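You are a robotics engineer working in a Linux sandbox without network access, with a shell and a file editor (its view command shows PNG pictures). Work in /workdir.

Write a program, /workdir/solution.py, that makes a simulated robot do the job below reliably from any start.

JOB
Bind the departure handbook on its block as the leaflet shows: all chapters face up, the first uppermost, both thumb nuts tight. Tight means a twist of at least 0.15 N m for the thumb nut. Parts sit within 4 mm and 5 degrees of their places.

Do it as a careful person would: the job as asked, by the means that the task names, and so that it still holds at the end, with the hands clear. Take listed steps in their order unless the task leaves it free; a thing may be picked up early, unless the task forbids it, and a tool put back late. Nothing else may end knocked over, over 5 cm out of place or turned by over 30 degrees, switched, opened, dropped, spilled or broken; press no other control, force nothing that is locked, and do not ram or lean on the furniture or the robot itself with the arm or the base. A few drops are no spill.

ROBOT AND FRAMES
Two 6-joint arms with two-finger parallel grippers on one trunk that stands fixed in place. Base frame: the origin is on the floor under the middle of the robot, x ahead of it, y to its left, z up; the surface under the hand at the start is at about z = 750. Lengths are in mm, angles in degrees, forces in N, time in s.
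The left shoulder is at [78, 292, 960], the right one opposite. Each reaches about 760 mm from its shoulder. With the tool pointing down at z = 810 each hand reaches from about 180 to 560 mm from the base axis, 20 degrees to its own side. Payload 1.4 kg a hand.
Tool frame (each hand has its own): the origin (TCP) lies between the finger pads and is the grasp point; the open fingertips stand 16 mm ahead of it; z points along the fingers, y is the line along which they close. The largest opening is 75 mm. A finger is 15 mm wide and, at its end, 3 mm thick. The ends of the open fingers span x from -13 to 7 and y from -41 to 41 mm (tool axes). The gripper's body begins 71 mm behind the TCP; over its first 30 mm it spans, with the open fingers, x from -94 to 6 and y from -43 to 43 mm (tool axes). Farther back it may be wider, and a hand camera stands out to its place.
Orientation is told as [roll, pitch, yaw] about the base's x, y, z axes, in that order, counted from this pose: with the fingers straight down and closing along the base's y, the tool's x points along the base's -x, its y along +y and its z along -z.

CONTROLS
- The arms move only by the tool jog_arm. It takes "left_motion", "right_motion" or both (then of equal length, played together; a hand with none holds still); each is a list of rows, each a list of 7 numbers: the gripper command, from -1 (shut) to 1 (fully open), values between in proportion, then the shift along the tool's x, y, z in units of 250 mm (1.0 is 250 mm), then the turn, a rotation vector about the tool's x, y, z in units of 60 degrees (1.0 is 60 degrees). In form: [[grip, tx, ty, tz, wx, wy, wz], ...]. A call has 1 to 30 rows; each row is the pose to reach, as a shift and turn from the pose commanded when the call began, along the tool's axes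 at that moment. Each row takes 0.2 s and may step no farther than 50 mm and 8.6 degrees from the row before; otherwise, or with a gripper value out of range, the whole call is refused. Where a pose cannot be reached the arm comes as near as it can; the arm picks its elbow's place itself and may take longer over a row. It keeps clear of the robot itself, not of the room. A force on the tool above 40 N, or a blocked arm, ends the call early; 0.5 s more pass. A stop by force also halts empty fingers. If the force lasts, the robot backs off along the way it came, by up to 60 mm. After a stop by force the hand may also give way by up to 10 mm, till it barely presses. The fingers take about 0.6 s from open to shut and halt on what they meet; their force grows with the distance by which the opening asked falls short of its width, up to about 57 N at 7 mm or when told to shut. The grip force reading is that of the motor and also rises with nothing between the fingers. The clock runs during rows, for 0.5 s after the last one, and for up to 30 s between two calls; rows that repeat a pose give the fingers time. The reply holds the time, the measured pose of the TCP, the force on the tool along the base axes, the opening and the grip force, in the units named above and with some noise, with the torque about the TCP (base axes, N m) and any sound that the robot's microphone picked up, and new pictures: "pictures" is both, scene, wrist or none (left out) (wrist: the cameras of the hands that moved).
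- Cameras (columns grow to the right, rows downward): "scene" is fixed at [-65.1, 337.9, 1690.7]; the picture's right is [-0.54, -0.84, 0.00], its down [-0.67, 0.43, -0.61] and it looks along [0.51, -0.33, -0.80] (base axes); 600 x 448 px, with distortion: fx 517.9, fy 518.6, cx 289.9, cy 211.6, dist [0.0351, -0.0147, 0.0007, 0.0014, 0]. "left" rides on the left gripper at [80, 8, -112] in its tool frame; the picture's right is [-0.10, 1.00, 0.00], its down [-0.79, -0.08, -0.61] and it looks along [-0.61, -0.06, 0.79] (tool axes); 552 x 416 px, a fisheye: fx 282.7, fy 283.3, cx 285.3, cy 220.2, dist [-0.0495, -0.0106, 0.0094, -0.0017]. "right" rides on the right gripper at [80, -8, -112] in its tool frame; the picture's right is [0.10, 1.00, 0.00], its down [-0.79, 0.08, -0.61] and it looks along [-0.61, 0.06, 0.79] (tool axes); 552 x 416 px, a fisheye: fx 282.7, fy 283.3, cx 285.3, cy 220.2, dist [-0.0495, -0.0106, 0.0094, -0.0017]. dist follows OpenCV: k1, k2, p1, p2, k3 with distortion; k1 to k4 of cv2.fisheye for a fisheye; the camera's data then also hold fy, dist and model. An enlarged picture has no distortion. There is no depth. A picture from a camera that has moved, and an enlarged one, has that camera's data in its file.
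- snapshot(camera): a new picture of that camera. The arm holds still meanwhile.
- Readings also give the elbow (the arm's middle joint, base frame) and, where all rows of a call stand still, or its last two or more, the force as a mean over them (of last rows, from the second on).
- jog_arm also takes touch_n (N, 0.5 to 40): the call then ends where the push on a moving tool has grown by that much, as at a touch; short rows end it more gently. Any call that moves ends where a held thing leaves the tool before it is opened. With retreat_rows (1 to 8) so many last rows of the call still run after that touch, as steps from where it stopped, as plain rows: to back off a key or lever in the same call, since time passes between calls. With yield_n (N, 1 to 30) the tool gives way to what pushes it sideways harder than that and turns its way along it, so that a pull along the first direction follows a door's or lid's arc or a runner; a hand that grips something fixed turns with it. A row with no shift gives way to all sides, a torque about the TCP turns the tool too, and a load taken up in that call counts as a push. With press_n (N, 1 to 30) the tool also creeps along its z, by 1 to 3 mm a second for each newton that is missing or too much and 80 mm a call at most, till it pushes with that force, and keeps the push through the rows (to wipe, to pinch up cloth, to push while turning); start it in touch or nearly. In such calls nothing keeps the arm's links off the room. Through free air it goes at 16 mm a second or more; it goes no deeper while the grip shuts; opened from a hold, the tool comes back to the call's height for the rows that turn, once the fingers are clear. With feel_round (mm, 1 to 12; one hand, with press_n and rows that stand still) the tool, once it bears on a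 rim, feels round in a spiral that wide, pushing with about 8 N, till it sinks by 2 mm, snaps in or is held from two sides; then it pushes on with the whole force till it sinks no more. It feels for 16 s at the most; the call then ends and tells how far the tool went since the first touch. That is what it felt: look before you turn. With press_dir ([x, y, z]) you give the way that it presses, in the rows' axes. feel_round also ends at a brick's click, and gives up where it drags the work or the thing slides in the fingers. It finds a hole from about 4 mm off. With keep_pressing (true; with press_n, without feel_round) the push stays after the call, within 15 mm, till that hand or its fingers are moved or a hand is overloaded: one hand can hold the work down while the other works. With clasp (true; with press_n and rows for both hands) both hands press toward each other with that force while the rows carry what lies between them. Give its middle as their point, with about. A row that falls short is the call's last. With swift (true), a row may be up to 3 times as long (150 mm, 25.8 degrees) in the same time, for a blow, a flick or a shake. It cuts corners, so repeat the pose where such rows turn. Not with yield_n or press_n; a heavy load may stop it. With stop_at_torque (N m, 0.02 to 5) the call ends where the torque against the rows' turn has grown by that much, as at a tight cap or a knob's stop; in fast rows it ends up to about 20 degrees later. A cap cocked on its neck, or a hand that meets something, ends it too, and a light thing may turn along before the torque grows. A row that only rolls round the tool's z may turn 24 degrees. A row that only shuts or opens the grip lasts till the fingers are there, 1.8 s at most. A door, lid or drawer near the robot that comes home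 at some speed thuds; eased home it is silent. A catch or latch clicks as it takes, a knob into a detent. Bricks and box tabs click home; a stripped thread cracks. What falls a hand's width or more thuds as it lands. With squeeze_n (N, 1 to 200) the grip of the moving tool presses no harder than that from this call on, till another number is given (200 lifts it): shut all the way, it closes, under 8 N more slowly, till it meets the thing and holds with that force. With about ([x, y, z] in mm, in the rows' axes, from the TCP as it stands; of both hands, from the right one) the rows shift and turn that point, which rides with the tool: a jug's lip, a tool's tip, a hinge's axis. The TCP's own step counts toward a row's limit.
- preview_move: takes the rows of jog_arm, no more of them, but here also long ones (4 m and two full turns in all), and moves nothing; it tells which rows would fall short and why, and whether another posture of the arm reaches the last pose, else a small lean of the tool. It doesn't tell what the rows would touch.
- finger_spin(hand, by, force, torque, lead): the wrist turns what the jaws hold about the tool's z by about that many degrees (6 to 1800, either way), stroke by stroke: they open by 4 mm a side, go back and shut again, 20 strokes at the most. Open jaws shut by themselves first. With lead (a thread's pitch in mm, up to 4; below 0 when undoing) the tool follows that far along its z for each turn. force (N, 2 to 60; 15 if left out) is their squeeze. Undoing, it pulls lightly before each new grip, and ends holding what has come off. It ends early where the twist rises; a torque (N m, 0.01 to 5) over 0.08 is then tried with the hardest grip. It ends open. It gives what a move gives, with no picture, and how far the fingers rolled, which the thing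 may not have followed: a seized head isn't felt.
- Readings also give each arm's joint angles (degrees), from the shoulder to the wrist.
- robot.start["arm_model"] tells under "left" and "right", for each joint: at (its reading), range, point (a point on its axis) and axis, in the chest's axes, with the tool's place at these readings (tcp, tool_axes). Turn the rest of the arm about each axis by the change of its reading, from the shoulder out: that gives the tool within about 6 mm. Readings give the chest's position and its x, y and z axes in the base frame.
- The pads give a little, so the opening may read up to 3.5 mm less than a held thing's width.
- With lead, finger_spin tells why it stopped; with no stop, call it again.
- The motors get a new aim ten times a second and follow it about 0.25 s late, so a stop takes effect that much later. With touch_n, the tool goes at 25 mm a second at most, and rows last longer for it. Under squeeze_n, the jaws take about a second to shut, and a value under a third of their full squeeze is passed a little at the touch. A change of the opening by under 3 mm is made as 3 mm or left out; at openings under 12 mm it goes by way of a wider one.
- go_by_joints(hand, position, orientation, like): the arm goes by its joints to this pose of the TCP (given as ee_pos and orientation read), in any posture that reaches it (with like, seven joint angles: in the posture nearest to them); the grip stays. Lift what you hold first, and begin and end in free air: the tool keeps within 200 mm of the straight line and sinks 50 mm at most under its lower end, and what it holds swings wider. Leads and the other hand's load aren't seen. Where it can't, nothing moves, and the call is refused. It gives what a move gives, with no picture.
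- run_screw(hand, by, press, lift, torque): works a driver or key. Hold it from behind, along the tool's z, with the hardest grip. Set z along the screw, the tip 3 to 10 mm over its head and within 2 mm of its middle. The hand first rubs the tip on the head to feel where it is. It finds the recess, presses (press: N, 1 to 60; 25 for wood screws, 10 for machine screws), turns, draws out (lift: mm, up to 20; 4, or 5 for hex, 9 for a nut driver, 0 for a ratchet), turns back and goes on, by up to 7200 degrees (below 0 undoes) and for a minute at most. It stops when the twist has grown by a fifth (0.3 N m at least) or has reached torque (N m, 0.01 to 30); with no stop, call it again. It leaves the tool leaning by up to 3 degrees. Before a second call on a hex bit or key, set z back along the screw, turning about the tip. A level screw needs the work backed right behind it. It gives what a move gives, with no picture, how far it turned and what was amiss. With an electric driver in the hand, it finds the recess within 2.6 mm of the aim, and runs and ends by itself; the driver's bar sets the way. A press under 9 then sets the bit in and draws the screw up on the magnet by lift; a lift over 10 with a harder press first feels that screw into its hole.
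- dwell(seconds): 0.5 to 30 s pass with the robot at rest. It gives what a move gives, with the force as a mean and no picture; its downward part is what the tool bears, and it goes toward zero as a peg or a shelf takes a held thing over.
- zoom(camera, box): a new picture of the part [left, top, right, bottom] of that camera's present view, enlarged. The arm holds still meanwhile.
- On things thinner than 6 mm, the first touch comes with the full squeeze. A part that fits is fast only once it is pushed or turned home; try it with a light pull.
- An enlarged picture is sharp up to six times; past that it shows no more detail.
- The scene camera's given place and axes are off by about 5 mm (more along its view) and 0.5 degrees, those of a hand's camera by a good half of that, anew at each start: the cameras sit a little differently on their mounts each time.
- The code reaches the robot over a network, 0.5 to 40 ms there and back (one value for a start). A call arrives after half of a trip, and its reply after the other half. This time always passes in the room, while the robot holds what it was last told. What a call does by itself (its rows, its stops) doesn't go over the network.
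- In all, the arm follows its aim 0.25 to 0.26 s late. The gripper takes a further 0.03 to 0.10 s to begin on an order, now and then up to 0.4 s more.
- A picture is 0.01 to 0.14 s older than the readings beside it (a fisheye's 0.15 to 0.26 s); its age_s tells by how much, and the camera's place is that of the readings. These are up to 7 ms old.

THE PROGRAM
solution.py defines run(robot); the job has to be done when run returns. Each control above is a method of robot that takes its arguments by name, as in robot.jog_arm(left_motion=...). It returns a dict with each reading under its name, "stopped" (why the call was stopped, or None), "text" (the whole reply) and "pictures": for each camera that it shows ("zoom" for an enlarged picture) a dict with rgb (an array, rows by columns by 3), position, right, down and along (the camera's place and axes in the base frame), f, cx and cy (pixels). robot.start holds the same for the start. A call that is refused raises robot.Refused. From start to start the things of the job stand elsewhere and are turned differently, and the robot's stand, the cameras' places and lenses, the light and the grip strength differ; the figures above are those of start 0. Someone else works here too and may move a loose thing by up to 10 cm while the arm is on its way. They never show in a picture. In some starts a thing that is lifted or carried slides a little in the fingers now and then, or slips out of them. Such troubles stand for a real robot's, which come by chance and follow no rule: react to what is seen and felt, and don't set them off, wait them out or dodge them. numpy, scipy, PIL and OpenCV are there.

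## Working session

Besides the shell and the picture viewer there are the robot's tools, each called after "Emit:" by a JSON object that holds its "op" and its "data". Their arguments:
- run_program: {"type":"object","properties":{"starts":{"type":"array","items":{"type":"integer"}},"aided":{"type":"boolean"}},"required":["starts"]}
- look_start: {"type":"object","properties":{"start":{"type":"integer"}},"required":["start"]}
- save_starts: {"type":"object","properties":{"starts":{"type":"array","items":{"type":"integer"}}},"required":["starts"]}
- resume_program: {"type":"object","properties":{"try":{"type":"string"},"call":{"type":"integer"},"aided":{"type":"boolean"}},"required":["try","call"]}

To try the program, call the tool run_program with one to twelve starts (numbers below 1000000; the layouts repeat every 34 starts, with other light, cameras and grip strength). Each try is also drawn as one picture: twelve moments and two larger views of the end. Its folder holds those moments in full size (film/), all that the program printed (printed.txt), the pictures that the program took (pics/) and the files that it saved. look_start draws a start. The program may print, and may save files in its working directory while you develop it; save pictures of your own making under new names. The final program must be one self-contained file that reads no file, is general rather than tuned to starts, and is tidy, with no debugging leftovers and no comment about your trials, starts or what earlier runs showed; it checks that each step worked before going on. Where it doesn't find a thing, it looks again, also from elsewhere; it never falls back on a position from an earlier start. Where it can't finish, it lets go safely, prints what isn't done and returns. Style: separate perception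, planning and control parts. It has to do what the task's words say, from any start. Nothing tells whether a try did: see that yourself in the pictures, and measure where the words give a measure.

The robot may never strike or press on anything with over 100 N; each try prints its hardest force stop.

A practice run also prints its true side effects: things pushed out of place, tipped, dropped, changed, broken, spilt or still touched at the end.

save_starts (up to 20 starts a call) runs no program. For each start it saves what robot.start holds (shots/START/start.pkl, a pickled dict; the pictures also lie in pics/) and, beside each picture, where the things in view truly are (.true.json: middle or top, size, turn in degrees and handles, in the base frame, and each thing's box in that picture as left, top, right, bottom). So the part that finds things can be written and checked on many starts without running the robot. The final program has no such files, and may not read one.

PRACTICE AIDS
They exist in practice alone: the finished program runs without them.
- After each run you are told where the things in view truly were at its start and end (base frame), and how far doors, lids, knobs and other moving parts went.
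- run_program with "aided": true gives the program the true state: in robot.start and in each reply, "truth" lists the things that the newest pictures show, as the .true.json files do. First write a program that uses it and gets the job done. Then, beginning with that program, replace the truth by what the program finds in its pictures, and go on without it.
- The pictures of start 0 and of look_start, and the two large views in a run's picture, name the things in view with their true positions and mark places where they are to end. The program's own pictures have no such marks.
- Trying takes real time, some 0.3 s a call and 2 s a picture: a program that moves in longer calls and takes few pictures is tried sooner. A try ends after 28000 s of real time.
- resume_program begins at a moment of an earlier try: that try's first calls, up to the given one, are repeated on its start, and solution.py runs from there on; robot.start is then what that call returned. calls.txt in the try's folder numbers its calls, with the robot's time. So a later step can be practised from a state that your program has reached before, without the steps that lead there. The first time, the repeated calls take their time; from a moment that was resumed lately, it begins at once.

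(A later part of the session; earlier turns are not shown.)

```bash
cd /workdir && cat src/00_geometry.py src/10_vision.py
```

```text
"""Binds the departure handbook: chapters, front cover, clamping strip and two thumb nuts.

Lengths are in mm and angles in degrees. The arms' readings are several degrees off, so each
hand measures its work with a camera and moves by the difference that it sees.
"""
import collections
import copy
import itertools
from functools import partial

import cv2
import numpy as np
from scipy.spatial import ConvexHull
from scipy.spatial.transform import Rotation

# ======================================================================================
# Geometry
# ======================================================================================

X, Y, Z = np.eye(3)


def unit(v):
    v = np.asarray(v, float)
    return v / (np.linalg.norm(v, axis=-1, keepdims=True) + 1e-12)


def turn(*vector):
    """The rotation matrix of a rotation vector."""
    return cv2.Rodrigues(np.radians(np.array(vector, float)))[0]


def turn_of(matrix):
    """The rotation vector of a rotation matrix."""
    return np.degrees(Rotation.from_matrix(matrix).as_rotvec())


def angle_between(a, b):
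    return float(np.degrees(np.arccos(np.clip(unit(a) @ unit(b), -1, 1))))


def turn_onto(a, b):
    """The shortest rotation that takes direction a to direction b."""
    return turn(*(unit(np.cross(a, b)) * angle_between(a, b)))


class Pose:
    """A frame: its origin p and its axes, the columns of R."""

    def __init__(self, p=(0, 0, 0), R=None):
        self.p = np.array(p, float)
        self.R = np.eye(3) if R is None else np.array(R, float)

    def __matmul__(self, other):
        if isinstance(other, Pose):
            return Pose(self.p + self.R @ other.p, self.R @ other.R)
        return np.asarray(other, float) @ self.R.T + self.p

    @property
    def inv(self):
        return Pose(-self.R.T @ self.p, self.R.T)

    @property
    def yaw(self):
        return float(np.degrees(np.arctan2(self.R[1, 0], self.R[0, 0])))

    def shifted(self, shift):
        return Pose(self.p + shift, self.R)

    def way_to(self, other):
        """The shift and the rotation vector that lead to another pose."""
        return other.p - self.p, turn_of(other.R @ self.R.T)

    def toward(self, other, share):
        shift, rotation = self.way_to(other)
        return Pose(self.p + share * shift, turn(*(share * rotation)) @ self.R)

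    def sits_at(self, place):
        """Whether it is within 4 mm and 5 degrees of a place."""
        return bool((np.linalg.norm(self.way_to(place), axis=1) < (4, 5)).all())


def tilt_of(pose):
    """How far a frame's z axis is from the vertical, up or down."""
    return 90 - abs(angle_between(pose.R[:, 2], Z) - 90)


TOOL_DOWN = np.diag([-1.0, 1.0, -1.0])


def tool_pose(reply, hand):
    angles = Rotation.from_euler("xyz", reply[hand + "_orientation"], degrees=True)
    return Pose(reply[hand + "_ee_pos"], angles.as_matrix() @ TOOL_DOWN)


class Chain:
    """Forward and inverse kinematics of one arm."""

    JOINTS = [0, 1, 3, 4, 5, 6]
    WEIGHT = np.array([1, 1, 1, 3, 3, 3.0])

    def __init__(self, start, hand):
        model = start["arm_model"][hand]
        chest = Pose(start["chest position"], np.array(start["chest axes"]).T)
        self.home = np.array(model["at"])[self.JOINTS]
        self.low, self.high = np.array(model["range"])[self.JOINTS].T
        self.points = chest @ np.array(model["point"])[self.JOINTS]
        self.axes = unit(np.array(model["axis"])[self.JOINTS] @ chest.R.T)
        axes = Rotation.from_matrix(chest.R @ np.array(model["tool_axes"]).T).as_matrix()
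        self.tool = Pose(chest @ model["tcp"], axes)

    def links(self, q):
        """The tool's pose, and a point on each joint's axis with that axis."""
        frame, points, axes = Pose(), [], []
        for point, axis, angle in zip(self.points, self.axes, q - self.home):
            points.append(frame @ point)
            axes.append(frame.R @ axis)
            R = turn(*(axis * angle))
            frame = frame @ Pose(point - R @ point, R)
        return frame @ self.tool, np.array(points), np.array(axes)

    def pose(self, q):
        return self.links(q)[0]

    def solve(self, pose, near):
        """The joint angles for a tool pose, and by how much they miss it."""
        q = np.array(near, float)
        for _ in range(40):
            tool, points, axes = self.links(q)
            error = np.concatenate(tool.way_to(pose)) * self.WEIGHT
            if np.abs(error).max() < 2e-3:
                break
            J = np.hstack([np.radians(np.cross(axes, tool.p - points)), axes]).T
            J = J * self.WEIGHT[:, None]
            step = np.linalg.solve(J.T @ J + 0.02 * np.eye(6), J.T @ error)
            step *= min(1.0, 15 / (np.abs(step).max() + 1e-9))
            q = np.clip(q + step, self.low, self.high)
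        return q, float(np.linalg.norm(error))

    def room(self, q):
        """How far the joints are from their ends; a stretched elbow counts as an end."""
        return float(min((q - self.low).min(), (self.high - q).min(), (q[2] - 14) / 3))


# ======================================================================================
# Perception: pictures, colours, and models fitted to edges
# ======================================================================================

# Hue, its tolerance, and the least and most saturation, in log-opponent colour.
HUES = {
    "red": (31, 13, 0.45, 9), "pink": (19, 18, 0.13, 0.62), "orange": (62, 13, 0.5, 9),
    "yellow": (84, 11, 0.45, 9), "green": (158, 24, 0.2, 9), "teal": (208, 18, 0.2, 9),
    "navy": (255, 17, 0.2, 9), "purple": (294, 22, 0.22, 9), "wood": (72, 18, 0.2, 0.68),
    "brass": (68, 36, 0.42, 9), "grey": (0, 999, -1, 0.15),
}


def likeness(rgb, colour):
    """How well white-balanced pixels match a named colour, from 0 to 1."""
    r, g, b = np.moveaxis(np.log(rgb + 6.0), -1, 0)
    u, v = (r - g) / 2 ** 0.5, (r + g - 2 * b) / 6 ** 0.5
    saturation = np.hypot(u, v)
    if colour == "black":
        return np.clip((4.45 - (r + g + b) / 3) / 0.3, 0, 1) * np.clip(3 - saturation / 0.13, 0, 1)
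    hue, tolerance, least, most = HUES[colour]
    off = (np.degrees(np.arctan2(v, u)) - hue + 180) % 360 - 180
    return (np.clip(2 - 1.5 * np.abs(off) / tolerance, 0, 1)
            * np.clip(0.5 + (saturation - least) / 0.14, 0, 1)
            * np.clip(0.5 + (most - saturation) / 0.14, 0, 1))


class Solid:
    """A convex body that may hide things from a camera."""

    def __init__(self, corners):
        self.faces = np.unique(ConvexHull(corners).equations.round(5), axis=0)

    def hides(self, eye, points):
        start = self.faces[:, :3] @ eye + self.faces[:, 3]
        rate = (points - eye) @ self.faces[:, :3].T + 1e-9
        cross = -start / rate
        enter = np.where(rate < 0, cross, 0).max(1)
        leave = np.where(rate > 0, cross, 1).min(1)
        return np.maximum(enter, 0) < np.minimum(leave, 1) - 1e-4


def box_corners(low, high):
    return np.array(list(itertools.product(*zip(low, high))), float)


def hand_parts(width):
    """The corners of the gripper's fingers and body, a little enlarged (tool axes)."""
    finger = np.array([[8, -1, 19], [-14, -1, 19], [8, 5, 19], [-14, 5, 19], [8, -1, -75],
                       [8, 31, -55], [8, 31, -75], [-94, -1, -60], [-94, 25, -60]])
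    fingers = [(finger + Y * width / 2) * [1, side, 1] for side in (-1, 1)]
    return fingers + [box_corners([-94, -56, -140], [8, 56, -62])]


class View:
    """A picture with its camera's pose and lens, and what stands in its way."""

    def __init__(self, picture, correction=Pose(), balance=(1, 1, 1), solids=()):
        rgb = np.asarray(picture["rgb"], np.float32) * np.float32(balance)
        self.rgb = cv2.GaussianBlur(rgb, (0, 0), 0.7)
        axes = Rotation.from_matrix(np.c_[picture["right"], picture["down"], picture["along"]])
        self.pose = correction @ Pose(picture["position"], axes.as_matrix())
        self.focal = np.array([picture["f"], picture.get("fy", picture["f"])])
        self.model, self.dist = picture.get("model"), picture.get("dist")
        self.centre = np.array([picture["cx"], picture["cy"]]) - (0.5 if self.model else 0.0)
        self.solids = list(solids)

    def behind(self, boxes):
        """The same view, with boxes (frame, low, high) in its way as well."""
        view = copy.copy(self)
        view.solids = self.solids + [Solid(frame @ box_corners(*box)) for frame, *box in boxes]
        return view

    def project(self, points):
        local = self.pose.inv @ np.reshape(points, (-1, 3))
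        if self.model == "fisheye":
            radius = np.hypot(local[:, 0], local[:, 1]) + 1e-9
            angle = np.arctan2(radius, local[:, 2])
            bent = angle * np.polyval(np.r_[self.dist[::-1], 1], np.minimum(angle, 1.5) ** 2)
            flat = local[:, :2] * (bent / radius)[:, None]
        else:
            flat = local[:, :2] / np.maximum(local[:, 2:], 1e-3)
            if self.model:
                square = np.minimum((flat ** 2).sum(1, keepdims=True), 1)
                flat = flat * (1 + self.dist[0] * square + self.dist[1] * square ** 2)
        return flat * self.focal + self.centre

    def sees(self, points):
        points = np.reshape(points, (-1, 3))
        pixels = self.project(points)
        seen = ((pixels > 3) & (pixels < np.array(self.rgb.shape[1::-1]) - 4)).all(1)
        if self.model == "fisheye":
            seen &= np.linalg.norm((pixels - self.centre) / self.focal, axis=1) < 0.98
        for solid in self.solids:
            seen[seen] = ~solid.hides(self.pose.p, points[seen])
        return seen

    def at(self, pixels):
        """The colours at an array of pixel positions."""
        grid = np.clip(pixels, -9, 9999).astype(np.float32).reshape(len(pixels), -1, 2)
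        rgb = cv2.remap(self.rgb, grid, None, cv2.INTER_LINEAR, borderMode=cv2.BORDER_REPLICATE)
        return rgb.reshape(*pixels.shape[:-1], 3)

    def share(self, points, colour):
        """How much of the visible ones of these points has the colour."""
        points = points[self.sees(points)]
        return float(likeness(self.at(self.project(points)), colour).mean()) if len(points) else 0.0


def grid_points(low, high, z, step):
    xs, ys = (np.arange(a, b + 1e-6, step) for a, b in zip(low, high))
    return np.stack(np.meshgrid(xs, ys, [z], indexing="ij"), -1)[:, :, 0]


def patch(low, high, step=4.0, z=0.0):
    return grid_points(low, high, z, step).reshape(-1, 3)


def search_plane(view, pattern, frame, extent, yaws, step=3.0, count=1):
    """Finds where a pattern of (points, colour, weight) lies best in a frame's xy plane.

    Returns (pose, score) for the best places; a perfect and wholly visible match scores 1.
    """
    reach = int(max(np.linalg.norm(points, axis=1).max() for points, _, _ in pattern) / step) + 2
    half = (np.ceil(np.divide(extent, step)) + reach) * step
    grid = frame @ grid_points(-half, half, 0, step)
    seen = view.sees(grid).reshape(grid.shape[:2])
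    rgb = view.at(view.project(grid).reshape(*seen.shape, 2))
    maps = {colour: cv2.GaussianBlur(np.float32((2 * likeness(rgb, colour) - 1) * seen), (0, 0), 0.6)
            for _, colour, _ in pattern}
    scores = np.zeros((len(yaws), *seen.shape), np.float32)
    for score, yaw in zip(scores, yaws):
        kernels = {colour: np.zeros((2 * reach + 1,) * 2, np.float32) for colour in maps}
        for points, colour, weight in pattern:
            cells = np.round(points @ turn(0, 0, yaw).T / step).astype(int)[:, :2] + reach
            np.add.at(kernels[colour], tuple(cells.T), weight / len(points))
        for colour, kernel in kernels.items():
            score += cv2.filter2D(maps[colour], -1, kernel, borderType=cv2.BORDER_CONSTANT)
    scores = scores[:, reach:-reach, reach:-reach] / sum(abs(weight) for _, _, weight in pattern)
    grid, places = grid[reach:-reach, reach:-reach], []
    for _ in range(count):
        k, i, j = np.unravel_index(scores.argmax(), scores.shape)
        places.append((Pose(grid[i, j], frame.R @ turn(0, 0, yaws[k])), float(scores[k, i, j])))
        scores[:, np.linalg.norm(grid - grid[i, j], axis=2) < 22] = -1
    return places


def best_of(findings):
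    """The best one of several (pose, score)."""
    return max(findings, key=lambda finding: finding[1])


class Edges:
    """Points on a model's edges, each with its edge's direction and the coloured side."""

    def __init__(self):
        self.rows = np.zeros((0, 3, 3))
        self.colours = np.zeros(0, "U12")
        self.solids = []

    def add(self, points, along, inward, colour):
        self.rows = np.vstack([self.rows, np.stack(np.broadcast_arrays(points, along, inward), 1)])
        self.colours = np.r_[self.colours, [colour] * len(points)]

    def keep(self, chosen):
        self.rows, self.colours = self.rows[chosen], self.colours[chosen]

    def line(self, a, b, inward, colour, step=5.0):
        a, b = np.array(a, float), np.array(b, float)
        count = max(2, int(np.linalg.norm(b - a) / step))
        shares = (np.arange(count)[:, None] + 0.75) / (count + 0.5)
        self.add(a + shares * (b - a), unit(b - a), unit(inward), colour)

    def arc(self, centre, radius, angles, side, colour):
        """A level arc; side is 1 where the colour lies outside it and -1 where inside."""
        angles = np.radians(angles)
        outward = np.c_[np.cos(angles), np.sin(angles), 0 * angles]
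        self.add(centre + radius * outward, np.cross(Z, outward), side * outward, colour)

    def outline(self, low, high, eye, colour, step=5.0):
        """The silhouette of a box as seen from the eye."""
        bounds = np.array([low, high], float)
        facing = np.array([eye < bounds[0], eye > bounds[1]])
        for k, (i, j) in enumerate([(1, 2), (2, 0), (0, 1)]):
            for m, n in itertools.product((0, 1), repeat=2):
                if facing[m, i] != facing[n, j]:
                    ends, inward = bounds.copy(), np.zeros(3)
                    ends[:, i], ends[:, j] = bounds[m, i], bounds[n, j]
                    inward[i], inward[j] = 1 - 2 * m, 1 - 2 * n
                    self.line(*ends, inward, colour, step)


def match_edges(view, edges, pose, reach):
    """Looks across each visible edge, up to reach pixels, for the end of its colour.

    Returns the model's points, the pixels found, the outward normals and the matches' strengths.
    """
    seen = view.sees(pose @ edges.rows[:, 0])
    for solid in edges.solids:
        seen[seen] = ~solid.hides(pose.inv @ view.pose.p, edges.rows[seen, 0])
    if not seen.any():
        return np.zeros((0, 3)), np.zeros((0, 2)), np.zeros((0, 2)), np.zeros(0)
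    (points, along, inward), colours = edges.rows[seen].transpose(1, 0, 2), edges.colours[seen]
    pixels = view.project(pose @ points)
    normals = unit(view.project(pose @ (points + 0.1 * along)) - pixels)[:, ::-1] * [1, -1]
    inside = view.project(pose @ (points + 0.1 * inward)) - pixels
    normals *= np.where((normals * inside).sum(1, keepdims=True) > 0, -1, 1)
    offsets = np.arange(-reach - 3, reach + 3.1, 0.5)
    rgb = view.at(pixels[:, None] + offsets[None, :, None] * normals[:, None])
    like = np.zeros(rgb.shape[:2])
    for colour in set(colours) - {"any"}:
        like[colours == colour] = likeness(rgb[colours == colour], colour)
    shifted = [np.s_[:, 6 + k:len(offsets) - 6 + k] for k in range(-6, 7)]
    ending = (np.mean([like[s] for s in shifted[1:5]], 0)
              * (1 - 0.8 * np.mean([like[s] for s in shifted[9:]], 0)))
    change = np.linalg.norm(rgb[shifted[8]] - rgb[shifted[4]], axis=2)
    ending[colours == "any"] = (change / (change + 12))[colours == "any"]
    peak = (change >= np.roll(change, 1, 1)) & (change >= np.roll(change, -1, 1))
    peak[:, [0, -1]] = False
    strength = peak * ending * change / (change + 8)
    best = np.clip((strength * (1 - 0.3 * (offsets[6:-6] / reach) ** 2)).argmax(1), 1, None)
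    rows = np.arange(len(best))
    a, b, c = (change[rows, best + k] for k in (-1, 0, 1))
    found = offsets[6 + best] + 0.25 * np.clip((c - a) / (2 * b - a - c + 1e-6), -1, 1)
    return points, pixels + found[:, None] * normals, normals, strength[rows, best]


def fit_edges(view, model, guess, reaches, spread=(15, 15, 15, 5, 5, 5)):
    """Moves a model from a guessed pose onto its edges in the picture.

    model(eye) gives the edges in the model's frame, and spread how far the guess may be off along
    and about the model's axes. Returns the pose and the share of the edges that bear it out.
    """
    spread, state = np.array(spread, float), np.zeros(6)

    def posed(x):
        return guess @ Pose(x[:3] * spread[:3], turn(*(x[3:] * spread[3:])))

    for reach in reaches:
        pose = posed(state)
        points, found, normals, strength = match_edges(view, model(pose.inv @ view.pose.p), pose, reach)
        if (strength > 0.15).sum() < 8:
            return guess, 0.0

        def misses(x):
            return ((view.project(posed(x) @ points) - found) * normals).sum(1)

        for scale in np.array([1, 0.7, 0.5, 0.35, 0.25]) * max(reach, 3) * 0.8:
            miss = misses(state)
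            J = np.array([(misses(state + 0.01 * e) - miss) / 0.01 for e in np.eye(6)]).T
            weight = (strength > 0.15) * strength / scale ** 2 / (1 + (miss / scale) ** 2) ** 2
            state -= np.linalg.solve(J.T * weight @ J + np.eye(6), J.T @ (weight * miss) + state)
    return posed(state), float(((np.abs(misses(state)) < 1.5) & (strength > 0.15)).mean())
```

```bash
cd /workdir && cat src/12_things.py src/14_fasteners.py
```

```text
# ======================================================================================
# Perception: the things of the job
# ======================================================================================

TABLE = 750.0

# The sheets in the leaflet's order, from the bottom up: thickness, place of the tab along the
# fore-edge, and slot in the sorter. A sheet's frame lies in its middle: x runs up the page,
# y to the spine and z out of its face.
Sheet = collections.namedtuple("Sheet", "name colour thickness tab slot")
SHEETS = [
    Sheet("daily life chapter", "pink", 4.0, -87, 5),
    Sheet("enrolment chapter", "purple", 4.0, -58, 1),
    Sheet("insurance chapter", "teal", 4.0, -29, 7),
    Sheet("bank chapter", "green", 4.0, 0, 3),
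    Sheet("housing chapter", "yellow", 4.0, 29, 0),
    Sheet("flight chapter", "orange", 4.0, 58, 6),
    Sheet("visa chapter", "red", 4.0, 87, 2),
    Sheet("front cover", "navy", 3.0, None, 4),
]
FRONT = SHEETS[-1]
STACK = sum(sheet.thickness for sheet in SHEETS)
HALF_LENGTH, HALF_WIDTH = 105.0, 74.0
HOLES = np.array([[-40.0, 62.0, 0.0], [40.0, 62.0, 0.0]])
HOLE_RADIUS = 3.5
SHEET_WEIGHT = 1.1
PAGE_CORNER = (29.0, 51.0)    # where the white page meets the coloured header and spine band

# The book's frame lies in the middle of the back cover's upper face, with a sheet's axes.
BOOK_LEVEL = 813.0
POST_HEIGHT, POST_RADIUS = 46.0, 2.5
TIPS = HOLES + POST_HEIGHT * Z

# The sorter's frame lies in the middle of the standing sheets' upper edges, with x along them.
SORTER_LEVEL = 904.0


def slot_pose(sheet):
    """Where a sheet stands, in the sorter's frame."""
    return Pose([0, 105 - 30 * sheet.slot, -HALF_WIDTH], turn(-90, 0, 0))


def place_of(sheet):
    """Where a sheet belongs, in the book's frame."""
    below = sum(other.thickness for other in SHEETS[:SHEETS.index(sheet)])
    return Pose((below + sheet.thickness / 2) * Z)


def sheet_boxes(sheet):
    half = np.array([HALF_LENGTH, HALF_WIDTH, sheet.thickness / 2])
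    boxes = [np.array([-half, half])]
    if sheet.tab is not None:
        boxes.append(np.array([[sheet.tab - 13, -85, -1.5], [sheet.tab + 13, -HALF_WIDTH, 1.5]]))
    return boxes


def sorter_model(sheets, others=()):
    """The outlines of standing sheets; the others only hide them."""
    def boxes(group):
        return [(np.sort(slot_pose(sheet) @ box, axis=0), sheet.colour)
                for sheet in group for box in sheet_boxes(sheet)]

    solids = [Solid(box_corners(low + 0.3, high - 0.3)) for (low, high), _ in boxes([*sheets, *others])]
    solids.append(Solid(box_corners([-82, -125, -160], [82, 125, -97])))
    solids.append(Solid(box_corners([-115, -125, -160], [115, 125, -146])))

    def model(eye):
        edges = Edges()
        edges.solids = solids
        for (low, high), colour in boxes(sheets):
            edges.outline(low, high, eye, colour)
        return edges

    return model


def find_sorter(view, sheets, near, extent=(260, 300)):
    pattern = []
    for sheet in sheets:
        edge = patch((-100, 0), (100, 0)) + Y * slot_pose(sheet).p[1]
        beside = np.vstack([edge + 9 * Y, edge - 9 * Y, edge[:8] - 38 * X, edge[-8:] + 38 * X])
        pattern += [(edge, sheet.colour, 1.0), (beside, sheet.colour, -0.7)]
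    places = search_plane(view, pattern, Pose([*near[:2], SORTER_LEVEL]), extent, range(-36, 37, 3), count=3)
    model = sorter_model(sheets)
    return best_of(fit_edges(view, model, guess, (24, 16, 10, 6, 3), (20, 15, 12, 3, 3, 4))
                   for guess, _ in places)


def cover_model(eye):
    """The back cover with the dark gap around it."""
    edges, corner = Edges(), np.array([HALF_LENGTH + 0.7, HALF_WIDTH + 0.7, 0.01])
    edges.outline(-corner, corner, eye, "navy")
    return edges


def find_book(view, top, near, extent=(260, 300)):
    """The book on its block, by the sheet on top or, where there is none, by the back cover."""
    model, place = (face_model(top), place_of(top)) if top else (cover_model, Pose())
    frame = Pose([*near[:2], BOOK_LEVEL]) @ place
    guess, _ = search_plane(view, face_pattern(top or FRONT), frame, extent, range(-40, 41, 5))[0]
    seen, support = fit_edges(view, model, guess, (24, 14, 8, 4, 3), (15, 15, 12, 3, 3, 4))
    return seen @ place.inv, support


def face_pattern(sheet):
    around = patch((-119, -88), (119, 88), 3)
    x, y = around[:, 0], around[:, 1]
    inside = (np.abs(x) < HALF_LENGTH) & (np.abs(y) < HALF_WIDTH)
    if sheet.tab is None:
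        return [(around[inside], sheet.colour, 1.0), (around[~inside], sheet.colour, -0.7)]
    header, band = x > PAGE_CORNER[0], y > PAGE_CORNER[1]
    parts = [(inside & header, 1.0), (inside & band, 0.7), (inside & ~header & ~band, -0.7),
             (~inside, -1.0)]
    return [(around[part], sheet.colour, weight) for part, weight in parts]


def face_model(sheet):
    """The edges of a sheet that lies face up: outline, page and holes."""
    half, colour = sheet.thickness / 2, sheet.colour

    def model(eye):
        edges = Edges()
        edges.outline(*sheet_boxes(sheet)[0], eye, colour, 4.0)
        if sheet.tab is not None:
            edges.keep((edges.rows[:, 0, :2] > np.add(PAGE_CORNER, 1.5)).any(1))
            corner = (*PAGE_CORNER, half)
            edges.line(corner, (-HALF_LENGTH, PAGE_CORNER[1], half), Y, colour)
            edges.line(corner, (PAGE_CORNER[0], -HALF_WIDTH, half), X, colour)
        for hole in HOLES:
            near = np.degrees(np.arctan2(*(eye - hole)[1::-1]))
            edges.arc(hole + half * Z, HOLE_RADIUS, near + np.arange(-80, 81, 20), 1, colour)
        return edges

    return model


def find_face(view, sheet, guess, extent=(30, 30), levels=(-18, -9, 0, 9, 18)):
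    """A sheet that lies or is held face up, near a guessed pose."""
    model, spread = face_model(sheet), (10, 10, 10, 4, 4, 3)
    found = fit_edges(view, model, guess, (12, 7, 4, 3), spread)
    if found[1] > 0.8:
        return found
    pattern = face_pattern(sheet)
    guess, _ = best_of(search_plane(view, pattern, guess.shifted(level * Z), extent, range(-12, 13, 3))[0]
                       for level in levels)
    return best_of([found, fit_edges(view, model, guess, (18, 12, 7, 4, 3), spread)])


def find_tip(view, frame, tip, extent=4.0):
    """Where the tip of a post is that is expected near a point of a level frame."""
    shifts = patch((-extent, -extent), (extent, extent), 0.15)
    away = unit((tip - frame.inv @ view.pose.p) * (1, 1, 0))
    normals = np.array([turn(0, 0, a) @ away for a in [*range(-90, 91, 10)] + [-90, 90] * 7])
    axis = tip - np.outer(np.r_[[1] * 19, np.repeat(np.arange(2.0, 9), 2)], Z)
    inside, outside = (view.at(view.project(frame @ (shifts[:, None] + axis + radius * normals))
                               .reshape(len(shifts), -1, 2))
                       for radius in (POST_RADIUS - 0.3, POST_RADIUS + 0.4))
    change = np.linalg.norm(inside - outside, axis=2)
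    grey = likeness(inside, "grey") - 0.5 * likeness(outside, "grey")
    score = (change / (change + 25) + 0.5 * grey).mean(1)
    return tip + shifts[score.argmax()], score.max()


def find_posts(view, book, by_span=True):
    """The book's pose as the two tips seen close up bear it out; their span may give the distance."""
    tips, scores = zip(*(find_tip(view, book, tip) for tip in TIPS))
    span, middle = tips[1] - tips[0], np.mean(tips, 0)
    farther = np.ptp(TIPS[:, 0]) / np.linalg.norm(span) - 1
    if by_span:
        middle += farther * (middle - book.inv @ view.pose.p)
    seen = Pose(middle, turn_onto(X, span)) @ Pose(-TIPS.mean(0))
    return book @ seen, min(scores) * (abs(farther) < 0.035)


# The outline of a finger as its camera sees it, from its inner face (tool axes).
FINGER = np.array([[-41.7, 1.7, -25], [-7.1, 0, 14.3], [5.9, 0, 14.3], [5.9, 2.7, 14.3],
                   [5.8, 7.5, -12.3], [5.6, 19.2, -40]])


def find_fingers(view, tool, width):
    edges = Edges()
    for side in (-1, 1):
        corners = (FINGER + Y * width / 2) * [1, side, 1]
        for a, b, inward in zip(corners, corners[1:], [side * Y, side * Y, -Z, -side * Y, -side * Y]):
            edges.line(a, b, inward, "black", 2.0 if inward[1] else 0.8)
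    return fit_edges(view, lambda eye: edges, tool, (16, 10, 6, 4), (3, 3, 3, 0.3, 0.3, 0.3))


def white_balance(view):
    """The gains that make the table's top grey."""
    points = patch((220, -500), (620, 560), 10, TABLE)
    rgb = view.at(view.project(points[view.sees(points)]))
    plain = rgb[(np.ptp(rgb, axis=1) < 0.3 * rgb.max(1)) & (rgb.mean(1) > 80)]
    return plain.mean() / np.median(plain, axis=0) if len(plain) > 50 else np.ones(3)


class Camera:
    """A hand's camera, with its colour cast and its true place on the gripper."""

    def __init__(self, robot, arm):
        self.robot, self.arm = robot, arm
        self.mount, self.balance, self.calibrated = Pose(), np.ones(3), False
        self.picture = robot.start["pictures"][arm.hand]
        self.place = arm.pose.inv @ self._view(self.picture).pose
        self.last = self._view(self.picture)

    def _view(self, picture):
        correction = self.arm.pose @ self.mount @ self.arm.reading.inv
        return View(picture, correction, self.balance, self.arm.solids())

    def look(self):
        self.picture = self.robot.snapshot(camera=self.arm.hand)["pictures"][self.arm.hand]
        self.last = self._view(self.picture)
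        keep(self.last) #DBG
        return self.last

    def close_up(self, points, margin=12):
        """An enlarged picture around points of the last view."""
        pixels = self.last.project(points)
        size = np.array(self.last.rgb.shape[1::-1])
        low = np.clip(pixels.min(0) - margin, 0, size - 2 * margin)
        high = np.clip(pixels.max(0) + margin, 2 * margin, size)
        reply = self.robot.zoom(camera=self.arm.hand, box=[int(v) for v in (*low, *high)])
        keep(self._view(reply["pictures"]["zoom"])) #DBG
        return self._view(reply["pictures"]["zoom"])

    def calibrate(self):
        """Takes the colour cast from the table and the mount's error from the open fingers."""
        self.balance = self.balance * white_balance(self.look())
        view = self._view(self.picture)
        view.solids = []
        seen, support = find_fingers(view, self.arm.pose, self.arm.width)
        if support > 0.6:
            self.mount, self.calibrated = seen.inv @ self.arm.pose @ self.mount, True
        dbg("calibrate", self.arm.hand, self.balance, ps(self.mount), support) #DBG
        self.last = self._view(self.picture)
        return self.last


def front_model(eye):
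    """The front cover's outline and the band printed across it."""
    edges, face = Edges(), FRONT.thickness / 2
    edges.outline(*sheet_boxes(FRONT)[0], eye, "navy", 4.0)
    for x, side, colour in ((-57.6, 1, "yellow"), (-45.6, -1, "yellow"), (-34.9, -1, "red")):
        edges.line((x, -72, face), (x, 50, face), side * X, colour)
    edges.line((-57, 51.5, face), (-46, 51.5, face), -Y, "yellow", 2.0)
    edges.line((-45, 51.5, face), (-35, 51.5, face), -Y, "red", 2.0)
    return edges


def find_front(view, guess):
    """The front cover, which lies level near a guessed pose."""
    spread = (8, 8, 6, 1.2, 1.2, 2)
    found = fit_edges(view, front_model, guess, (16, 9, 5, 3), spread)
    if found[1] > 0.75:
        return found
    guess, _ = search_plane(view, face_pattern(FRONT), guess, (120, 120), range(-30, 31, 4))[0]
    return best_of([found, fit_edges(view, front_model, guess, (24, 16, 9, 5, 3), spread)])


# The board's frame lies in the middle of its top, the strip's in its middle; x runs along them.
BOARD_HALF, BOARD_LEVEL = np.array([100.0, 55.0]), 758.0
STRIP_HALF = np.array([95.0, 9.0, 2.0])
STRIP_ON_RAILS = np.array([0.0, -25.0, 14.0])
STRIP_SEAT = Pose([0, 62, STACK + STRIP_HALF[2]])
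NUT_RADIUS, NUT_HEIGHT = 12.0, 14.0
NUT_SEAT = STACK + 2 * STRIP_HALF[2] + NUT_HEIGHT / 2


def board_model(eye):
    edges = Edges()
    edges.outline((*-BOARD_HALF, TABLE - BOARD_LEVEL), (*BOARD_HALF, 0), eye, "wood")
    return edges


def find_board(view, near, extent=(220, 220)):
    around = patch(-BOARD_HALF - 15, BOARD_HALF + 15, 3)
    inside = (np.abs(around[:, :2]) < BOARD_HALF).all(1)
    pattern = [(around[inside], "wood", 1.0), (around[~inside], "wood", -0.8)]
    guess, _ = search_plane(view, pattern, Pose([*near[:2], BOARD_LEVEL]), extent, range(-85, 91, 5), 4)[0]
    return fit_edges(view, board_model, guess, (16, 10, 6, 3), (10, 10, 6, 0.7, 0.7, 4))


def strip_model(eye):
    edges = Edges()
    for side in (-1, 1):
        edges.line(STRIP_HALF * (-1, side, 1), STRIP_HALF * (1, side, 1), -side * Y, "grey", 4.0)
    for hole in HOLES * X:
        near = np.degrees(np.arctan2(*(eye - hole)[1::-1]))
        edges.arc(hole + STRIP_HALF * Z, HOLE_RADIUS, near + np.arange(-60, 61, 15), 1, "grey")
    return edges


def find_strip(view, guess, extent=(24, 24), yaws=range(-6, 7, 2)):
    """The strip near a guessed pose, by its grey face with the two holes."""
    around = patch(-STRIP_HALF[:2] - 6, STRIP_HALF[:2] + 6, 1.0)
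    inside = (np.abs(around) <= STRIP_HALF).all(1)
    hole = np.hypot(np.abs(around[:, 0]) - HOLES[1, 0], around[:, 1]) < HOLE_RADIUS
    pattern = [(around[inside & ~hole], "grey", 1.0), (around[~inside], "grey", -0.8),
               (around[hole], "grey", -0.3)]
    face = Pose(STRIP_HALF * Z)
    moved = search_plane(view, pattern, guess @ face, extent, yaws, 1.5)[0][0] @ face.inv
    return best_of(fit_edges(view, strip_model, start, (16, 10, 6, 3), (4, 4, 3, 0.5, 1.5, 2))
                   for start in (moved, guess))


def find_strip_on_rails(view, board):
    """The strip on the rails along either side of the board."""
    return best_of(find_strip(view, board @ Pose(STRIP_ON_RAILS * (1, side, 1)), (15, 15))
                   for side in (1, -1))


def nut_model(eye):
    """A nut's silhouette and the near rim of its top. It mirrors the room, so any colour counts."""
    edges, top = Edges(), np.sign(eye[2]) * NUT_HEIGHT / 2 * Z
    near = np.degrees(np.arctan2(eye[1], eye[0]))
    flank = np.degrees(np.arccos(min(1, NUT_RADIUS / np.hypot(eye[0], eye[1] + 1e-6))))
    angles = np.arange(-176.25, 180, 7.5)
    edges.arc(top, NUT_RADIUS, near + angles, -1, "any")
    edges.arc(-top, NUT_RADIUS, near + angles[np.abs(angles) < flank - 10], -1, "any")
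    if np.hypot(eye[0], eye[1]) > 0.7 * abs(eye[2]):
        for side in (-1, 1):
            outward = turn(0, 0, near + side * flank) @ X
            edges.line(NUT_RADIUS * outward - top, NUT_RADIUS * outward + top, -outward, "any", 2.0)
    return edges


def spot_nuts(view, frame, extent):
    """Round brass spots in a frame's plane."""
    around = patch((-22, -22), (22, 22), 2)
    radius = np.linalg.norm(around, axis=1)
    pattern = [(around[radius < NUT_RADIUS], "brass", 1.0),
               (around[(radius > NUT_RADIUS + 3) & (radius < 22)], "brass", -1.0)]
    spots = search_plane(view, pattern, frame, extent, [0], 2, 4)
    dbg("spots", [(spot.p.round(), round(score, 2)) for spot, score in spots]) #DBG
    return [spot for spot, score in spots if score > 0.35]


def find_nut(view, guess, spread):
    """A nut seen close up, which stands level or leans any way."""
    tilts = [np.eye(3)] + [turn(0, 0, a) @ turn(35, 0, 0) for a in range(0, 360, 60)]
    fits = [fit_edges(view, nut_model, Pose(guess.p, tilt), (36, 24, 14, 8, 5), (spread,) * 3 + (15, 15, 1))
            for tilt in tilts]
    return best_of(fits)
```

```bash
cd /workdir && cat src/20_planning.py src/22_planning.py src/30_control.py
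```

```text
# ======================================================================================
# Planning
# ======================================================================================

SIDEWAYS = np.array([40, 50, 100, -60, 70, 85.0])    # the right arm's posture with a level sheet


def first_within_reach(arm, poses, near=None, room=3.0):
    """The joint angles for the first pose that the arm reaches with room to spare."""
    for pose in poses:
        q, miss = arm.solve(pose, near)
        if miss < 1 and arm.chain.room(q) > room:
            return q
    raise Trouble(f"the {arm.hand} arm does not reach far enough")


def plan_view(camera, target, offset, R):
    """A camera's place relative to a target, leaning back toward the robot as far as it must."""
    poses = (Pose(target, turn(0, -lean, 0)) @ Pose(offset, R) @ Pose(-camera.place.p)
             for lean in (0, 5, 10, 15, -5, 20, -10, 25, 30, -15, 35, 40))
    return first_within_reach(camera.arm, poses, camera.arm.chain.home)


def plan_slot_view(camera, sorter, sheet):
    """Where the right camera looks along a standing sheet."""
    return plan_view(camera, sorter @ (slot_pose(sheet).p * Y), sorter.R @ (-185, -8, 150),
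                     sorter.R @ turn(0, -24, 0) @ TOOL_DOWN)


def plan_rise(arm, level=990.0):
    """The pose straight above the tool's, as near to a level as the arm reaches."""
    for rise in np.arange(level - arm.pose.p[2], 0, -15):
        if arm.solve(arm.pose.shifted(rise * Z))[1] < 0.1:
            return arm.pose.shifted(rise * Z)
    return arm.pose


def plan_rest(arm):
    """High up in front of its shoulder, clear of the work and of the other arm."""
    return first_within_reach(arm, [Pose([280, 1.4 * arm.chain.points[0][1], 1020], TOOL_DOWN)],
                              arm.chain.home, 0)


def plan_station(camera, book):
    """Where the left camera watches the posts, with the whole sheet above the fingers in view."""
    return plan_view(camera, book @ (0, 62, POST_HEIGHT), book.R @ (0, 48, 216),
                     book.R @ turn(-33, 0, 0) @ turn(0, 0, 90) @ TOOL_DOWN)


def sheet_over_posts(book, sheet, height):
    """A held sheet whose holes' lower rims are at a height over the tips of the posts.

    It goes on spine first, which keeps the wrist and the lower finger high.
    """
    pitch = np.interp(height, (-15, 0), (12, 8))
    return (book @ Pose([0, 62, POST_HEIGHT + height], turn(-pitch, 0, 0))
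            @ Pose([0, -62, sheet.thickness / 2]))


def release_height(sheet):
    return place_of(sheet).p[2] + 5 - POST_HEIGHT


def way_out(tool, book):
    """Draws the fingers straight back from a threaded sheet; the wrist swings up past the sorter."""
    stages = (((-12, -6, -2), 10, 6), ((-14, -28, 2), 21, 12), ((-14, -48, 14), 30, 15))
    return [Pose(tool.p + book.R @ shift, turn(-pitch, 0, 0) @ turn(0, 0, -yaw) @ tool.R)
            for shift, pitch, yaw in stages]


def forearm_clearance(arm, q, sorter, standing):
    """The gap between the forearm and the sheets that stand in the sorter."""
    if not standing:
        return 999.0
    _, points, axes = arm.chain.links(q)
    wrist = points[4] + axes[4] * ((points[5] - points[4]) @ axes[4])
    centres = sorter.inv @ np.vstack([np.linspace(points[2], points[3], 5), wrist])
    high = np.array([HALF_LENGTH, max(slot_pose(sheet).p[1] for sheet in standing) + 3, 6])
    gaps = np.linalg.norm(centres - np.clip(centres, (-HALF_LENGTH, -108, -150), high), axis=1)
    return float((gaps - (58, 42, 36, 40, 47, 40)).min())


def plan_sheet_grasp(arm, sheet, book, sorter, standing):
    """The tool's pose on a sheet's fore-edge, slanted so that the forearm passes the sorter."""
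    book = Pose(book.p)
    highest, lowest = (sheet_over_posts(book, sheet, height) for height in (0, release_height(sheet)))
    options = []
    for slant, along in itertools.product(range(30, 56, 5), (10, 0, -10)):
        grasp = Pose([along, -62, 0], turn(0, 0, -slant) @ turn(90, 0, 0) @ TOOL_DOWN)
        tools = [highest @ grasp, lowest @ grasp, *way_out(lowest @ grasp, book)]
        joints, misses = zip(*(arm.chain.solve(tool, SIDEWAYS) for tool in tools))
        room = min(arm.chain.room(q) for q in joints) - max(misses)
        gap = min(forearm_clearance(arm, q, sorter, standing) for q in joints)
        score = min(gap, 35) + 8 * min(room, 3.5) - 0.25 * abs(along) - 0.3 * abs(slant - 40)
        options.append((grasp, score))
    return best_of(options)[0]


TRAVEL_LEVEL = 912.0
STRIP_GRASP = Pose([0, 0, 10], turn(0, -8, 0) @ TOOL_DOWN)
NUT_IN_HAND = np.array([-1.0, 0.0, 11.0])
NUT_OPENING, NUT_WIDTHS = 40.0, (21.0, 27.0)


def pointing_down(position, yaw):
    return Pose(position, turn(0, 0, yaw) @ TOOL_DOWN)


def heading(tool):
    return Pose(R=tool.R @ TOOL_DOWN).yaw


def wrist_range(arm, position):
    """The least and the greatest heading of a tool that points down."""
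    out = position - arm.chain.points[0]
    bearing = np.degrees(np.arctan2(out[1], out[0]))
    return bearing - 115, bearing + 115


def leaning(arm, pose, most=32.0):
    """The joint angles for a pose, with the tool leaning outward as little as its reach demands."""
    axis = np.cross(unit((pose.p - arm.chain.points[0]) * (1, 1, 0)), Z)
    near = np.r_[0, 30, 90, 50, 90, np.clip(heading(pose), -100, 100)]
    found, low, high, lean = None, 0.0, most, 0.0
    while high - low > 0.3:
        leant = Pose(pose @ NUT_IN_HAND, turn(*(axis * lean)) @ pose.R) @ Pose(-NUT_IN_HAND)
        q, miss = arm.solve(leant, near)
        if miss < 1 and arm.chain.room(q) > 3:
            found, high = q, lean
        else:
            low = lean
        lean = (low + high) / 2
    if found is None:
        raise Trouble(f"the {arm.hand} arm does not reach {pose.p.round()}")
    return found


def plan_travel(arm, goal):
    """Up, across and down to a pose of the tool, as joint angles; a near one is reached directly."""
    def column(pose):
        rise = max(0.0, TRAVEL_LEVEL - pose.p[2])
        return [leaning(arm, pose.shifted(z * Z)) for z in np.linspace(0, rise, int(rise / 40) + 2)]

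    shift, rotation = arm.pose.way_to(goal)
    if np.hypot(*shift[:2]) < 12 and abs(shift[2]) < 40 and np.linalg.norm(rotation) < 40:
        return [leaning(arm, goal)]
    return column(arm.pose)[1:] + column(goal)[::-1]


def book_boxes(book):
    """The block with the full stack, and the posts with their nuts, as (frame, low, high)."""
    return [(book, (-114, -85, TABLE - BOOK_LEVEL), (114, 82, 0)),
            (book, (-HALF_LENGTH, -85, 0), (HALF_LENGTH, HALF_WIDTH, 35)),
            (book, (-52, 50, 35), (52, 74, 50))]


def board_boxes(board):
    rails = [(board, (x - 4, -45, 0), (x + 4, -5, 12)) for x in (-64, 64)]
    return rails + [(board, (*-BOARD_HALF, -50), (*BOARD_HALF, 0))]


def hand_clearance(tool, opening, boxes, enough=10.0):
    """The sum of the gaps between the hand and each box, where wider than enough counts no more."""
    parts = hand_parts(opening) + [box_corners((62, -12, -140), (105, 28, -100))]
    points = tool @ np.vstack([np.linspace(a, b, 8) for corners in parts
                               for a, b in itertools.combinations(corners, 2)])
    total = 0.0
    for frame, low, high in boxes:
        local = frame.inv @ points
        total += min(enough, np.maximum(low - local, local - high).max(1).min())
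    return total


def around_nut(arm, nut, yaw):
    """The tool's pose that grips a nut; a leaning one is gripped higher, over what it leans on."""
    R = arm.pose_at(leaning(arm, pointing_down(nut.p + 20 * Z, yaw))).R
    rise = 3.5 * (tilt_of(nut) > 10) + 0.1 * tilt_of(Pose(R=R))
    return Pose(nut.p + rise * Z, R) @ Pose(-NUT_IN_HAND)


def plan_nut_heading(arm, nut, boxes):
    """The heading to grip a nut at: upright, clear of the boxes, and closing across its axis."""
    options = []
    for yaw in np.linspace(*wrist_range(arm, nut.p), 41)[1:-1]:
        try:
            tool = around_nut(arm, nut, yaw)
        except Trouble:
            continue
        askew = abs(angle_between(tool.R[:, 1], nut.R[:, 2]) - 90)
        score = hand_clearance(tool, NUT_OPENING, boxes) - 1.5 * max(askew - 3, 0)
        options.append((yaw, score - 0.4 * tilt_of(tool) - 0.01 * abs(yaw - 50)))
    if not options:
        raise Trouble("a thumb nut lies out of reach")
    return best_of(options)[0]


def plan_set_down(arm, spot, held):
    """The tool's pose that brings a held nut's lowest point just over a spot."""
    R = around_nut(arm, Pose(spot), np.clip(heading(arm.pose), *np.add(wrist_range(arm, spot), (8, -8)))).R
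    tilt = np.radians(tilt_of(Pose(R=R) @ held))
    depth = NUT_RADIUS * np.sin(tilt) + NUT_HEIGHT / 2 * np.cos(tilt)
    return Pose(spot + (depth + 1.5) * Z, R) @ Pose(-held.p * (1, 0, 1))


def plan_stroke(arm, position, most):
    """Joint angles that turn the tool clockwise on the spot, as far as it need not lean by more."""
    least, greatest = wrist_range(arm, position)
    stroke = []
    for yaw in np.linspace(greatest, least, 21):
        try:
            stroke.append(leaning(arm, pointing_down(position, yaw) @ Pose(-NUT_IN_HAND * X), most))
        except Trouble:
            break
    if len(stroke) < 3:
        raise Trouble("a post stands too far off to turn a nut on it")
    return stroke[:-1:2] + stroke[-1:]


def plan_back_stroke(arm, stroke):
    """The way back from a stroke, lifted so that the fingertips pass over the nut and the strip."""
    back = [arm.q, arm.q] + [q for q in stroke[:0:-1] if q[5] > arm.q[5] + 5] + stroke[:1]
    return [leaning(arm, arm.pose_at(q).shifted(18 * Z)) for q in back]


# ======================================================================================
# Control
# ======================================================================================

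SHOULDER, WRIST = 1, 3    # the joints that lower a thing onto the posts


class Trouble(Exception):
    """A step did not work."""


class Resisted(Trouble):
    """A turn has met the torque at which it was to stop."""


class Arm:
    """One arm, driven joint by joint, with its aims set ahead for friction and sag."""

    STIFFNESS = np.array([80, 80, 80, 10, 10, 10.0])        # N m / rad
    FRICTION = np.array([0.35, 1.45, 1.0, 1.3, 0.85, 0.7])   # lag of a sliding joint
    SHORTEST = np.array([0.25, 0.4, 0.4, 0.4, 0.3, 0.3])     # jump of a joint that breaks free
    SCATTER = np.array([0.08, 0.12, 0.14, 0.16, 0.12, 0.2])  # of the place where it stops
    ROUGH = np.array([0.2, 0.3, 0.35, 0.5, 0.45, 0.6])
    FINE = np.array([0.1, 0.17, 0.2, 0.25, 0.2, 0.35])
    LONGEST_ROW = np.array([48.0, 8.3])
    WIDEST = 75.0
    NO_LOAD = (0.0, np.zeros(3))

    def __init__(self, robot, hand):
        self.robot, self.hand = robot, hand
        self.chain = Chain(robot.start, hand)
        self.opening = self.WIDEST
        self.load = self.NO_LOAD
        self.slant = np.eye(3)
        self.extra = np.zeros(6)
        self.lag = np.c_[np.zeros(6), self.FRICTION]
        self.lag_spread = np.tile(np.diag([0.3, 0.2]) ** 2, (6, 1, 1))
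        self._read(robot.start)
        self.anchor()

    def _read(self, reply):
        self.reply = reply
        self.reading = tool_pose(reply, self.hand)
        self.width = reply[self.hand + "_grip_width"]
        self.force = np.array(reply[self.hand + "_wrist_force"])
        self.moment = np.array(reply[self.hand + "_moment"])
        coarse = np.array(reply[self.hand + "_joint angles"])[Chain.JOINTS]
        self.q = self.chain.solve(self.reading, coarse)[0]

    @property
    def pose(self):
        return Pose(self.reading.p, self.slant @ self.reading.R)

    @property
    def holding(self):
        return self.opening == 0 and self.width > 1.5

    def pose_at(self, q):
        reading = self.chain.pose(q)
        return Pose(reading.p, self.slant @ reading.R)

    def solids(self):
        return [Solid(self.pose @ corners) for corners in hand_parts(self.width)]

    def level(self, seen):
        """Corrects the tool's tilt by a thing known to lie level. Returns that thing's pose."""
        tilt = turn_onto(seen.R[:, 2], Z)
        self.slant = tilt @ self.slant
        return Pose(self.reading.p, tilt) @ seen.shifted(-self.reading.p)

    def anchor(self):
        """Makes the commanded pose known, by commanding the present one absolutely."""
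        self.aim = np.clip(self.q + self._rest_lead(self.q), self.chain.low + 1.5,
                           self.chain.high - 1.5)
        self.aim_pose = self.chain.pose(self.aim)
        angles = Rotation.from_matrix(self.aim_pose.R @ TOOL_DOWN).as_euler("xyz", degrees=True)
        try:
            self._read(self.robot.go_by_joints(
                hand=self.hand, position=self.aim_pose.p.tolist(), orientation=angles.tolist(),
                like=np.insert(self.aim, 2, 0.0).tolist()))
        except self.robot.Refused as e: #DBG
            print("anchor refused", e) #DBG
            self.aim, self.aim_pose = self.q, self.reading #DBG
        except self.robot.Refused:
            self.aim, self.aim_pose = self.q, self.reading

    def wait(self, seconds=0.5):
        self._read(self.robot.dwell(seconds=seconds))

    def lead_for(self, q, force, at=(0, 0, 0)):
        """How far the aims must lead the joints for a point of the tool to exert a force."""
        tool, points, axes = self.chain.links(q)
        torque = np.cross(axes, tool @ at - points) @ np.asarray(force, float) / 1000
        return np.degrees(torque / self.STIFFNESS)

    def _rest_lead(self, q):
        weight, centre = self.load
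        return self.lag[:, 0] + self.lead_for(q, weight * Z, centre)

    def aim_for(self, q, way=0.0):
        """The aim that brings the joints to q when they move the given way (-1 to 1 each)."""
        return q + self._rest_lead(q) + way * self.lag[:, 1]

    def _learn(self, way, travel=0.0):
        """Updates sag and friction (a Kalman filter) for the joints that have just slid."""
        self.lag_spread += np.diag([0.05, 0.02]) ** 2 * (1 + min(travel, 60) / 2)
        surprise = self.aim - self.aim_for(self.q, way)
        for j in np.flatnonzero(way):
            h = np.array([1.0, way[j]])
            gain = self.lag_spread[j] @ h / (h @ self.lag_spread[j] @ h + 0.12 ** 2)
            self.lag[j] += gain * np.clip(surprise[j], -0.8, 0.8)
            self.lag_spread[j] -= np.outer(gain, h @ self.lag_spread[j])
        self.lag[:, 0] = np.clip(self.lag[:, 0], -2, 2)
        self.lag[:, 1] = np.clip(self.lag[:, 1], 0.4 * self.FRICTION, 1.7 * self.FRICTION)

    def _rows(self, aims, swift):
        """The aims within the joints' ranges, with more put in where a row would be too long."""
        rows = [self.aim]
        for aim in np.clip(aims, self.chain.low + 0.2, self.chain.high - 0.2):
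            way = np.linalg.norm(self.chain.pose(rows[-1]).way_to(self.chain.pose(aim)), axis=1)
            parts = int((way / self.LONGEST_ROW / (3 if swift else 1)).max()) + 1
            rows.extend(np.linspace(rows[-1], aim, parts + 1)[1:])
        return rows[1:]

    def play(self, aims, **options):
        """Runs through joint aims, one a row."""
        aims = self._rows(aims, options.get("swift"))
        for first in range(0, len(aims), 30):
            part = aims[first:first + 30]
            poses = [self.chain.pose(aim) for aim in part]
            grip = 2 * self.opening / self.WIDEST - 1
            steps = [self.aim_pose.inv @ pose for pose in poses]
            rows = [np.r_[grip, s.p / 250, turn_of(s.R) / 60].tolist() for s in steps]
            try:
                self._read(self.robot.jog_arm(**{self.hand + "_motion": rows}, **options))
                why = self.reply["stopped"] or "out of reach" * ("out of reach" in self.reply["text"])
            except self.robot.Refused as refusal:
                why = str(refusal)
            self.aim, self.aim_pose = part[-1], poses[-1]
            odd_lines(self.reply) #DBG
            PLAYS.append((self.hand, np.array(part), self.q, len(KEPT))) #DBG
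            if why:
                self.wait()
                self.load = self.load if self.holding else self.NO_LOAD
                self.anchor()
                kind = Resisted if "torque grew" in why else Trouble
                raise kind(f"the {self.hand} arm was stopped: {why}")

    def follow(self, path, learn=True, **options):
        """Moves along joint angles, one set a row, and comes to rest."""
        steps = np.diff([self.q] + list(path), axis=0)
        ways = np.clip(steps / 0.04, -1, 1)
        aims = [self.aim_for(q, 0.9 * way) for q, way in zip(path, ways)]
        travel, self.extra = np.abs(path[-1] - self.q).max(), np.zeros(6)
        self.play(aims + aims[-1:] * 2, **options)
        if learn:
            sliding = (np.abs(steps[-3:].sum(0)) > 0.5) & (np.abs(ways[-1]) == 1)
            self._learn(ways[-1] * sliding, travel)

    def swing(self, path, **options):
        """Follows long rows, with shorter ones to begin and to end."""
        path = [self.q, *path]
        self.follow([(2 * path[0] + path[1]) / 3, *path[1:-1], (path[-2] + 3 * path[-1]) / 4, path[-1]],
                    swift=True, **options)

    def solve(self, pose, near=None):
        return self.chain.solve(Pose(pose.p, self.slant.T @ pose.R), self.q if near is None else near)

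    def joints_for(self, pose, near=None):
        q, miss = self.solve(pose, near)
        if miss > 2:
            raise Trouble(f"the {self.hand} arm does not reach {pose.p.round()}")
        return q

    def path_through(self, goals, step, swing):
        """Rows through goals: a pose is reached in a straight line, joint angles by the joints."""
        path = [self.q]
        for goal in goals:
            start = path[-1]
            here = self.pose_at(start)
            if isinstance(goal, Pose):
                shift, rotation = here.way_to(goal)
                rows = max(np.linalg.norm(shift) / step, np.linalg.norm(rotation) / swing)
                for share in np.linspace(0, 1, int(rows) + 2)[1:]:
                    path.append(self.joints_for(here.toward(goal, share), path[-1]))
            else:
                poses = [self.chain.pose(q) for q in np.linspace(start, goal, 9)]
                ways = np.array([a.way_to(b) for a, b in zip(poses, poses[1:])])
                rows = 8 * (np.linalg.norm(ways, axis=2) / [step, swing]).max()
                path.extend(np.linspace(start, goal, int(rows) + 2)[1:])
        return path[1:]

    def move(self, *goals, step=25.0, swing=5.0, **options):
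        """Moves through goals, by at most step and swing a row, easing in and out."""
        path = [self.q] + self.path_through(goals, step, swing)
        path.insert(1, path[0] + 0.3 * (path[1] - path[0]))
        path.insert(-1, path[-1] + 0.3 * (path[-2] - path[-1]))
        self.follow(path[1:], **options)

    def nudge(self, change):
        """Slides some joints by a little, and leaves the others stuck where they are.

        A joint cannot slide by less than one jump, so for a shorter way it takes a run-up.
        One that stays stuck gets more push the next time.
        """
        before, way = self.q, np.sign(change)
        short = (way != 0) & (np.abs(change) < self.SHORTEST)
        self.extra *= self.extra * way >= 0
        end = self.aim_for(before + np.clip(change, -3, 3) + np.abs(way) * self.extra, way)
        start = self.aim_for(before - short * way * (self.SHORTEST + 0.15), -way * short)
        run_up = [(self.aim + start) / 2] + [start] * 2 if short.any() else []
        self.play(run_up + [end + s * (start - end) for s in (0.5, 0.2, 0, 0, 0)])
        slid = (way * (self.q - before) > 0.15) | short
        self._learn(way * slid)
        self.extra = np.where(slid, 0, self.extra + 0.15 * way)

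    def settle(self, goal, tolerance=ROUGH, tries=4):
        """Nudges each joint that is off its goal."""
        goal = self.joints_for(goal) if isinstance(goal, Pose) else goal
        for _ in range(tries):
            change = (goal - self.q) * (np.abs(goal - self.q) > tolerance)
            if not change.any():
                break
            self.nudge(change)

    def jacobian(self, point):
        """How a point of the tool shifts, and the tool turns, for one degree of each joint."""
        _, points, axes = self.chain.links(self.q)
        return np.hstack([np.radians(np.cross(axes, self.pose @ point - points)), axes]).T

    def trim(self, goal, point, tolerance, tries=8):
        """Brings a point of the tool to its place at a goal, with as few joints as will do.

        The tolerance is given along and about the base's axes.
        """
        subsets = np.array(list(itertools.product((0, 1), repeat=6)))[1:]
        for _ in range(tries):
            error = np.r_[goal @ point - self.pose @ point, self.pose.way_to(goal)[1]] / tolerance
            if np.abs(error).max() < 1:
                break
            J = self.jacobian(point) / np.reshape(tolerance, (6, 1))
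            changes = np.array([np.linalg.pinv(J * subset) @ error * subset for subset in subsets])
            cost = (((changes @ J.T - error) ** 2).sum(1)
                    + 0.25 * (subsets * (self.SCATTER + 0.1 * np.abs(changes)) ** 2) @ (J ** 2).sum(0))
            cost += 1e3 * np.array([self.chain.room(self.q + change) < 0.5 for change in changes])
            q0 = self.q #DBG
            self.nudge(changes[cost.argmin()])
            dbg("   trim", (error * tolerance).round(1), changes[cost.argmin()], self.q - q0, level=2) #DBG

    def relax(self):
        """Takes the strain off the joints, so that none of them creeps."""
        self.play([self.aim_for(self.q)] * 2)

    def set_opening(self, opening, **options):
        self.opening, self.load = opening, self.NO_LOAD
        self.play([self.aim_for(self.q)] * 4, **options)
```

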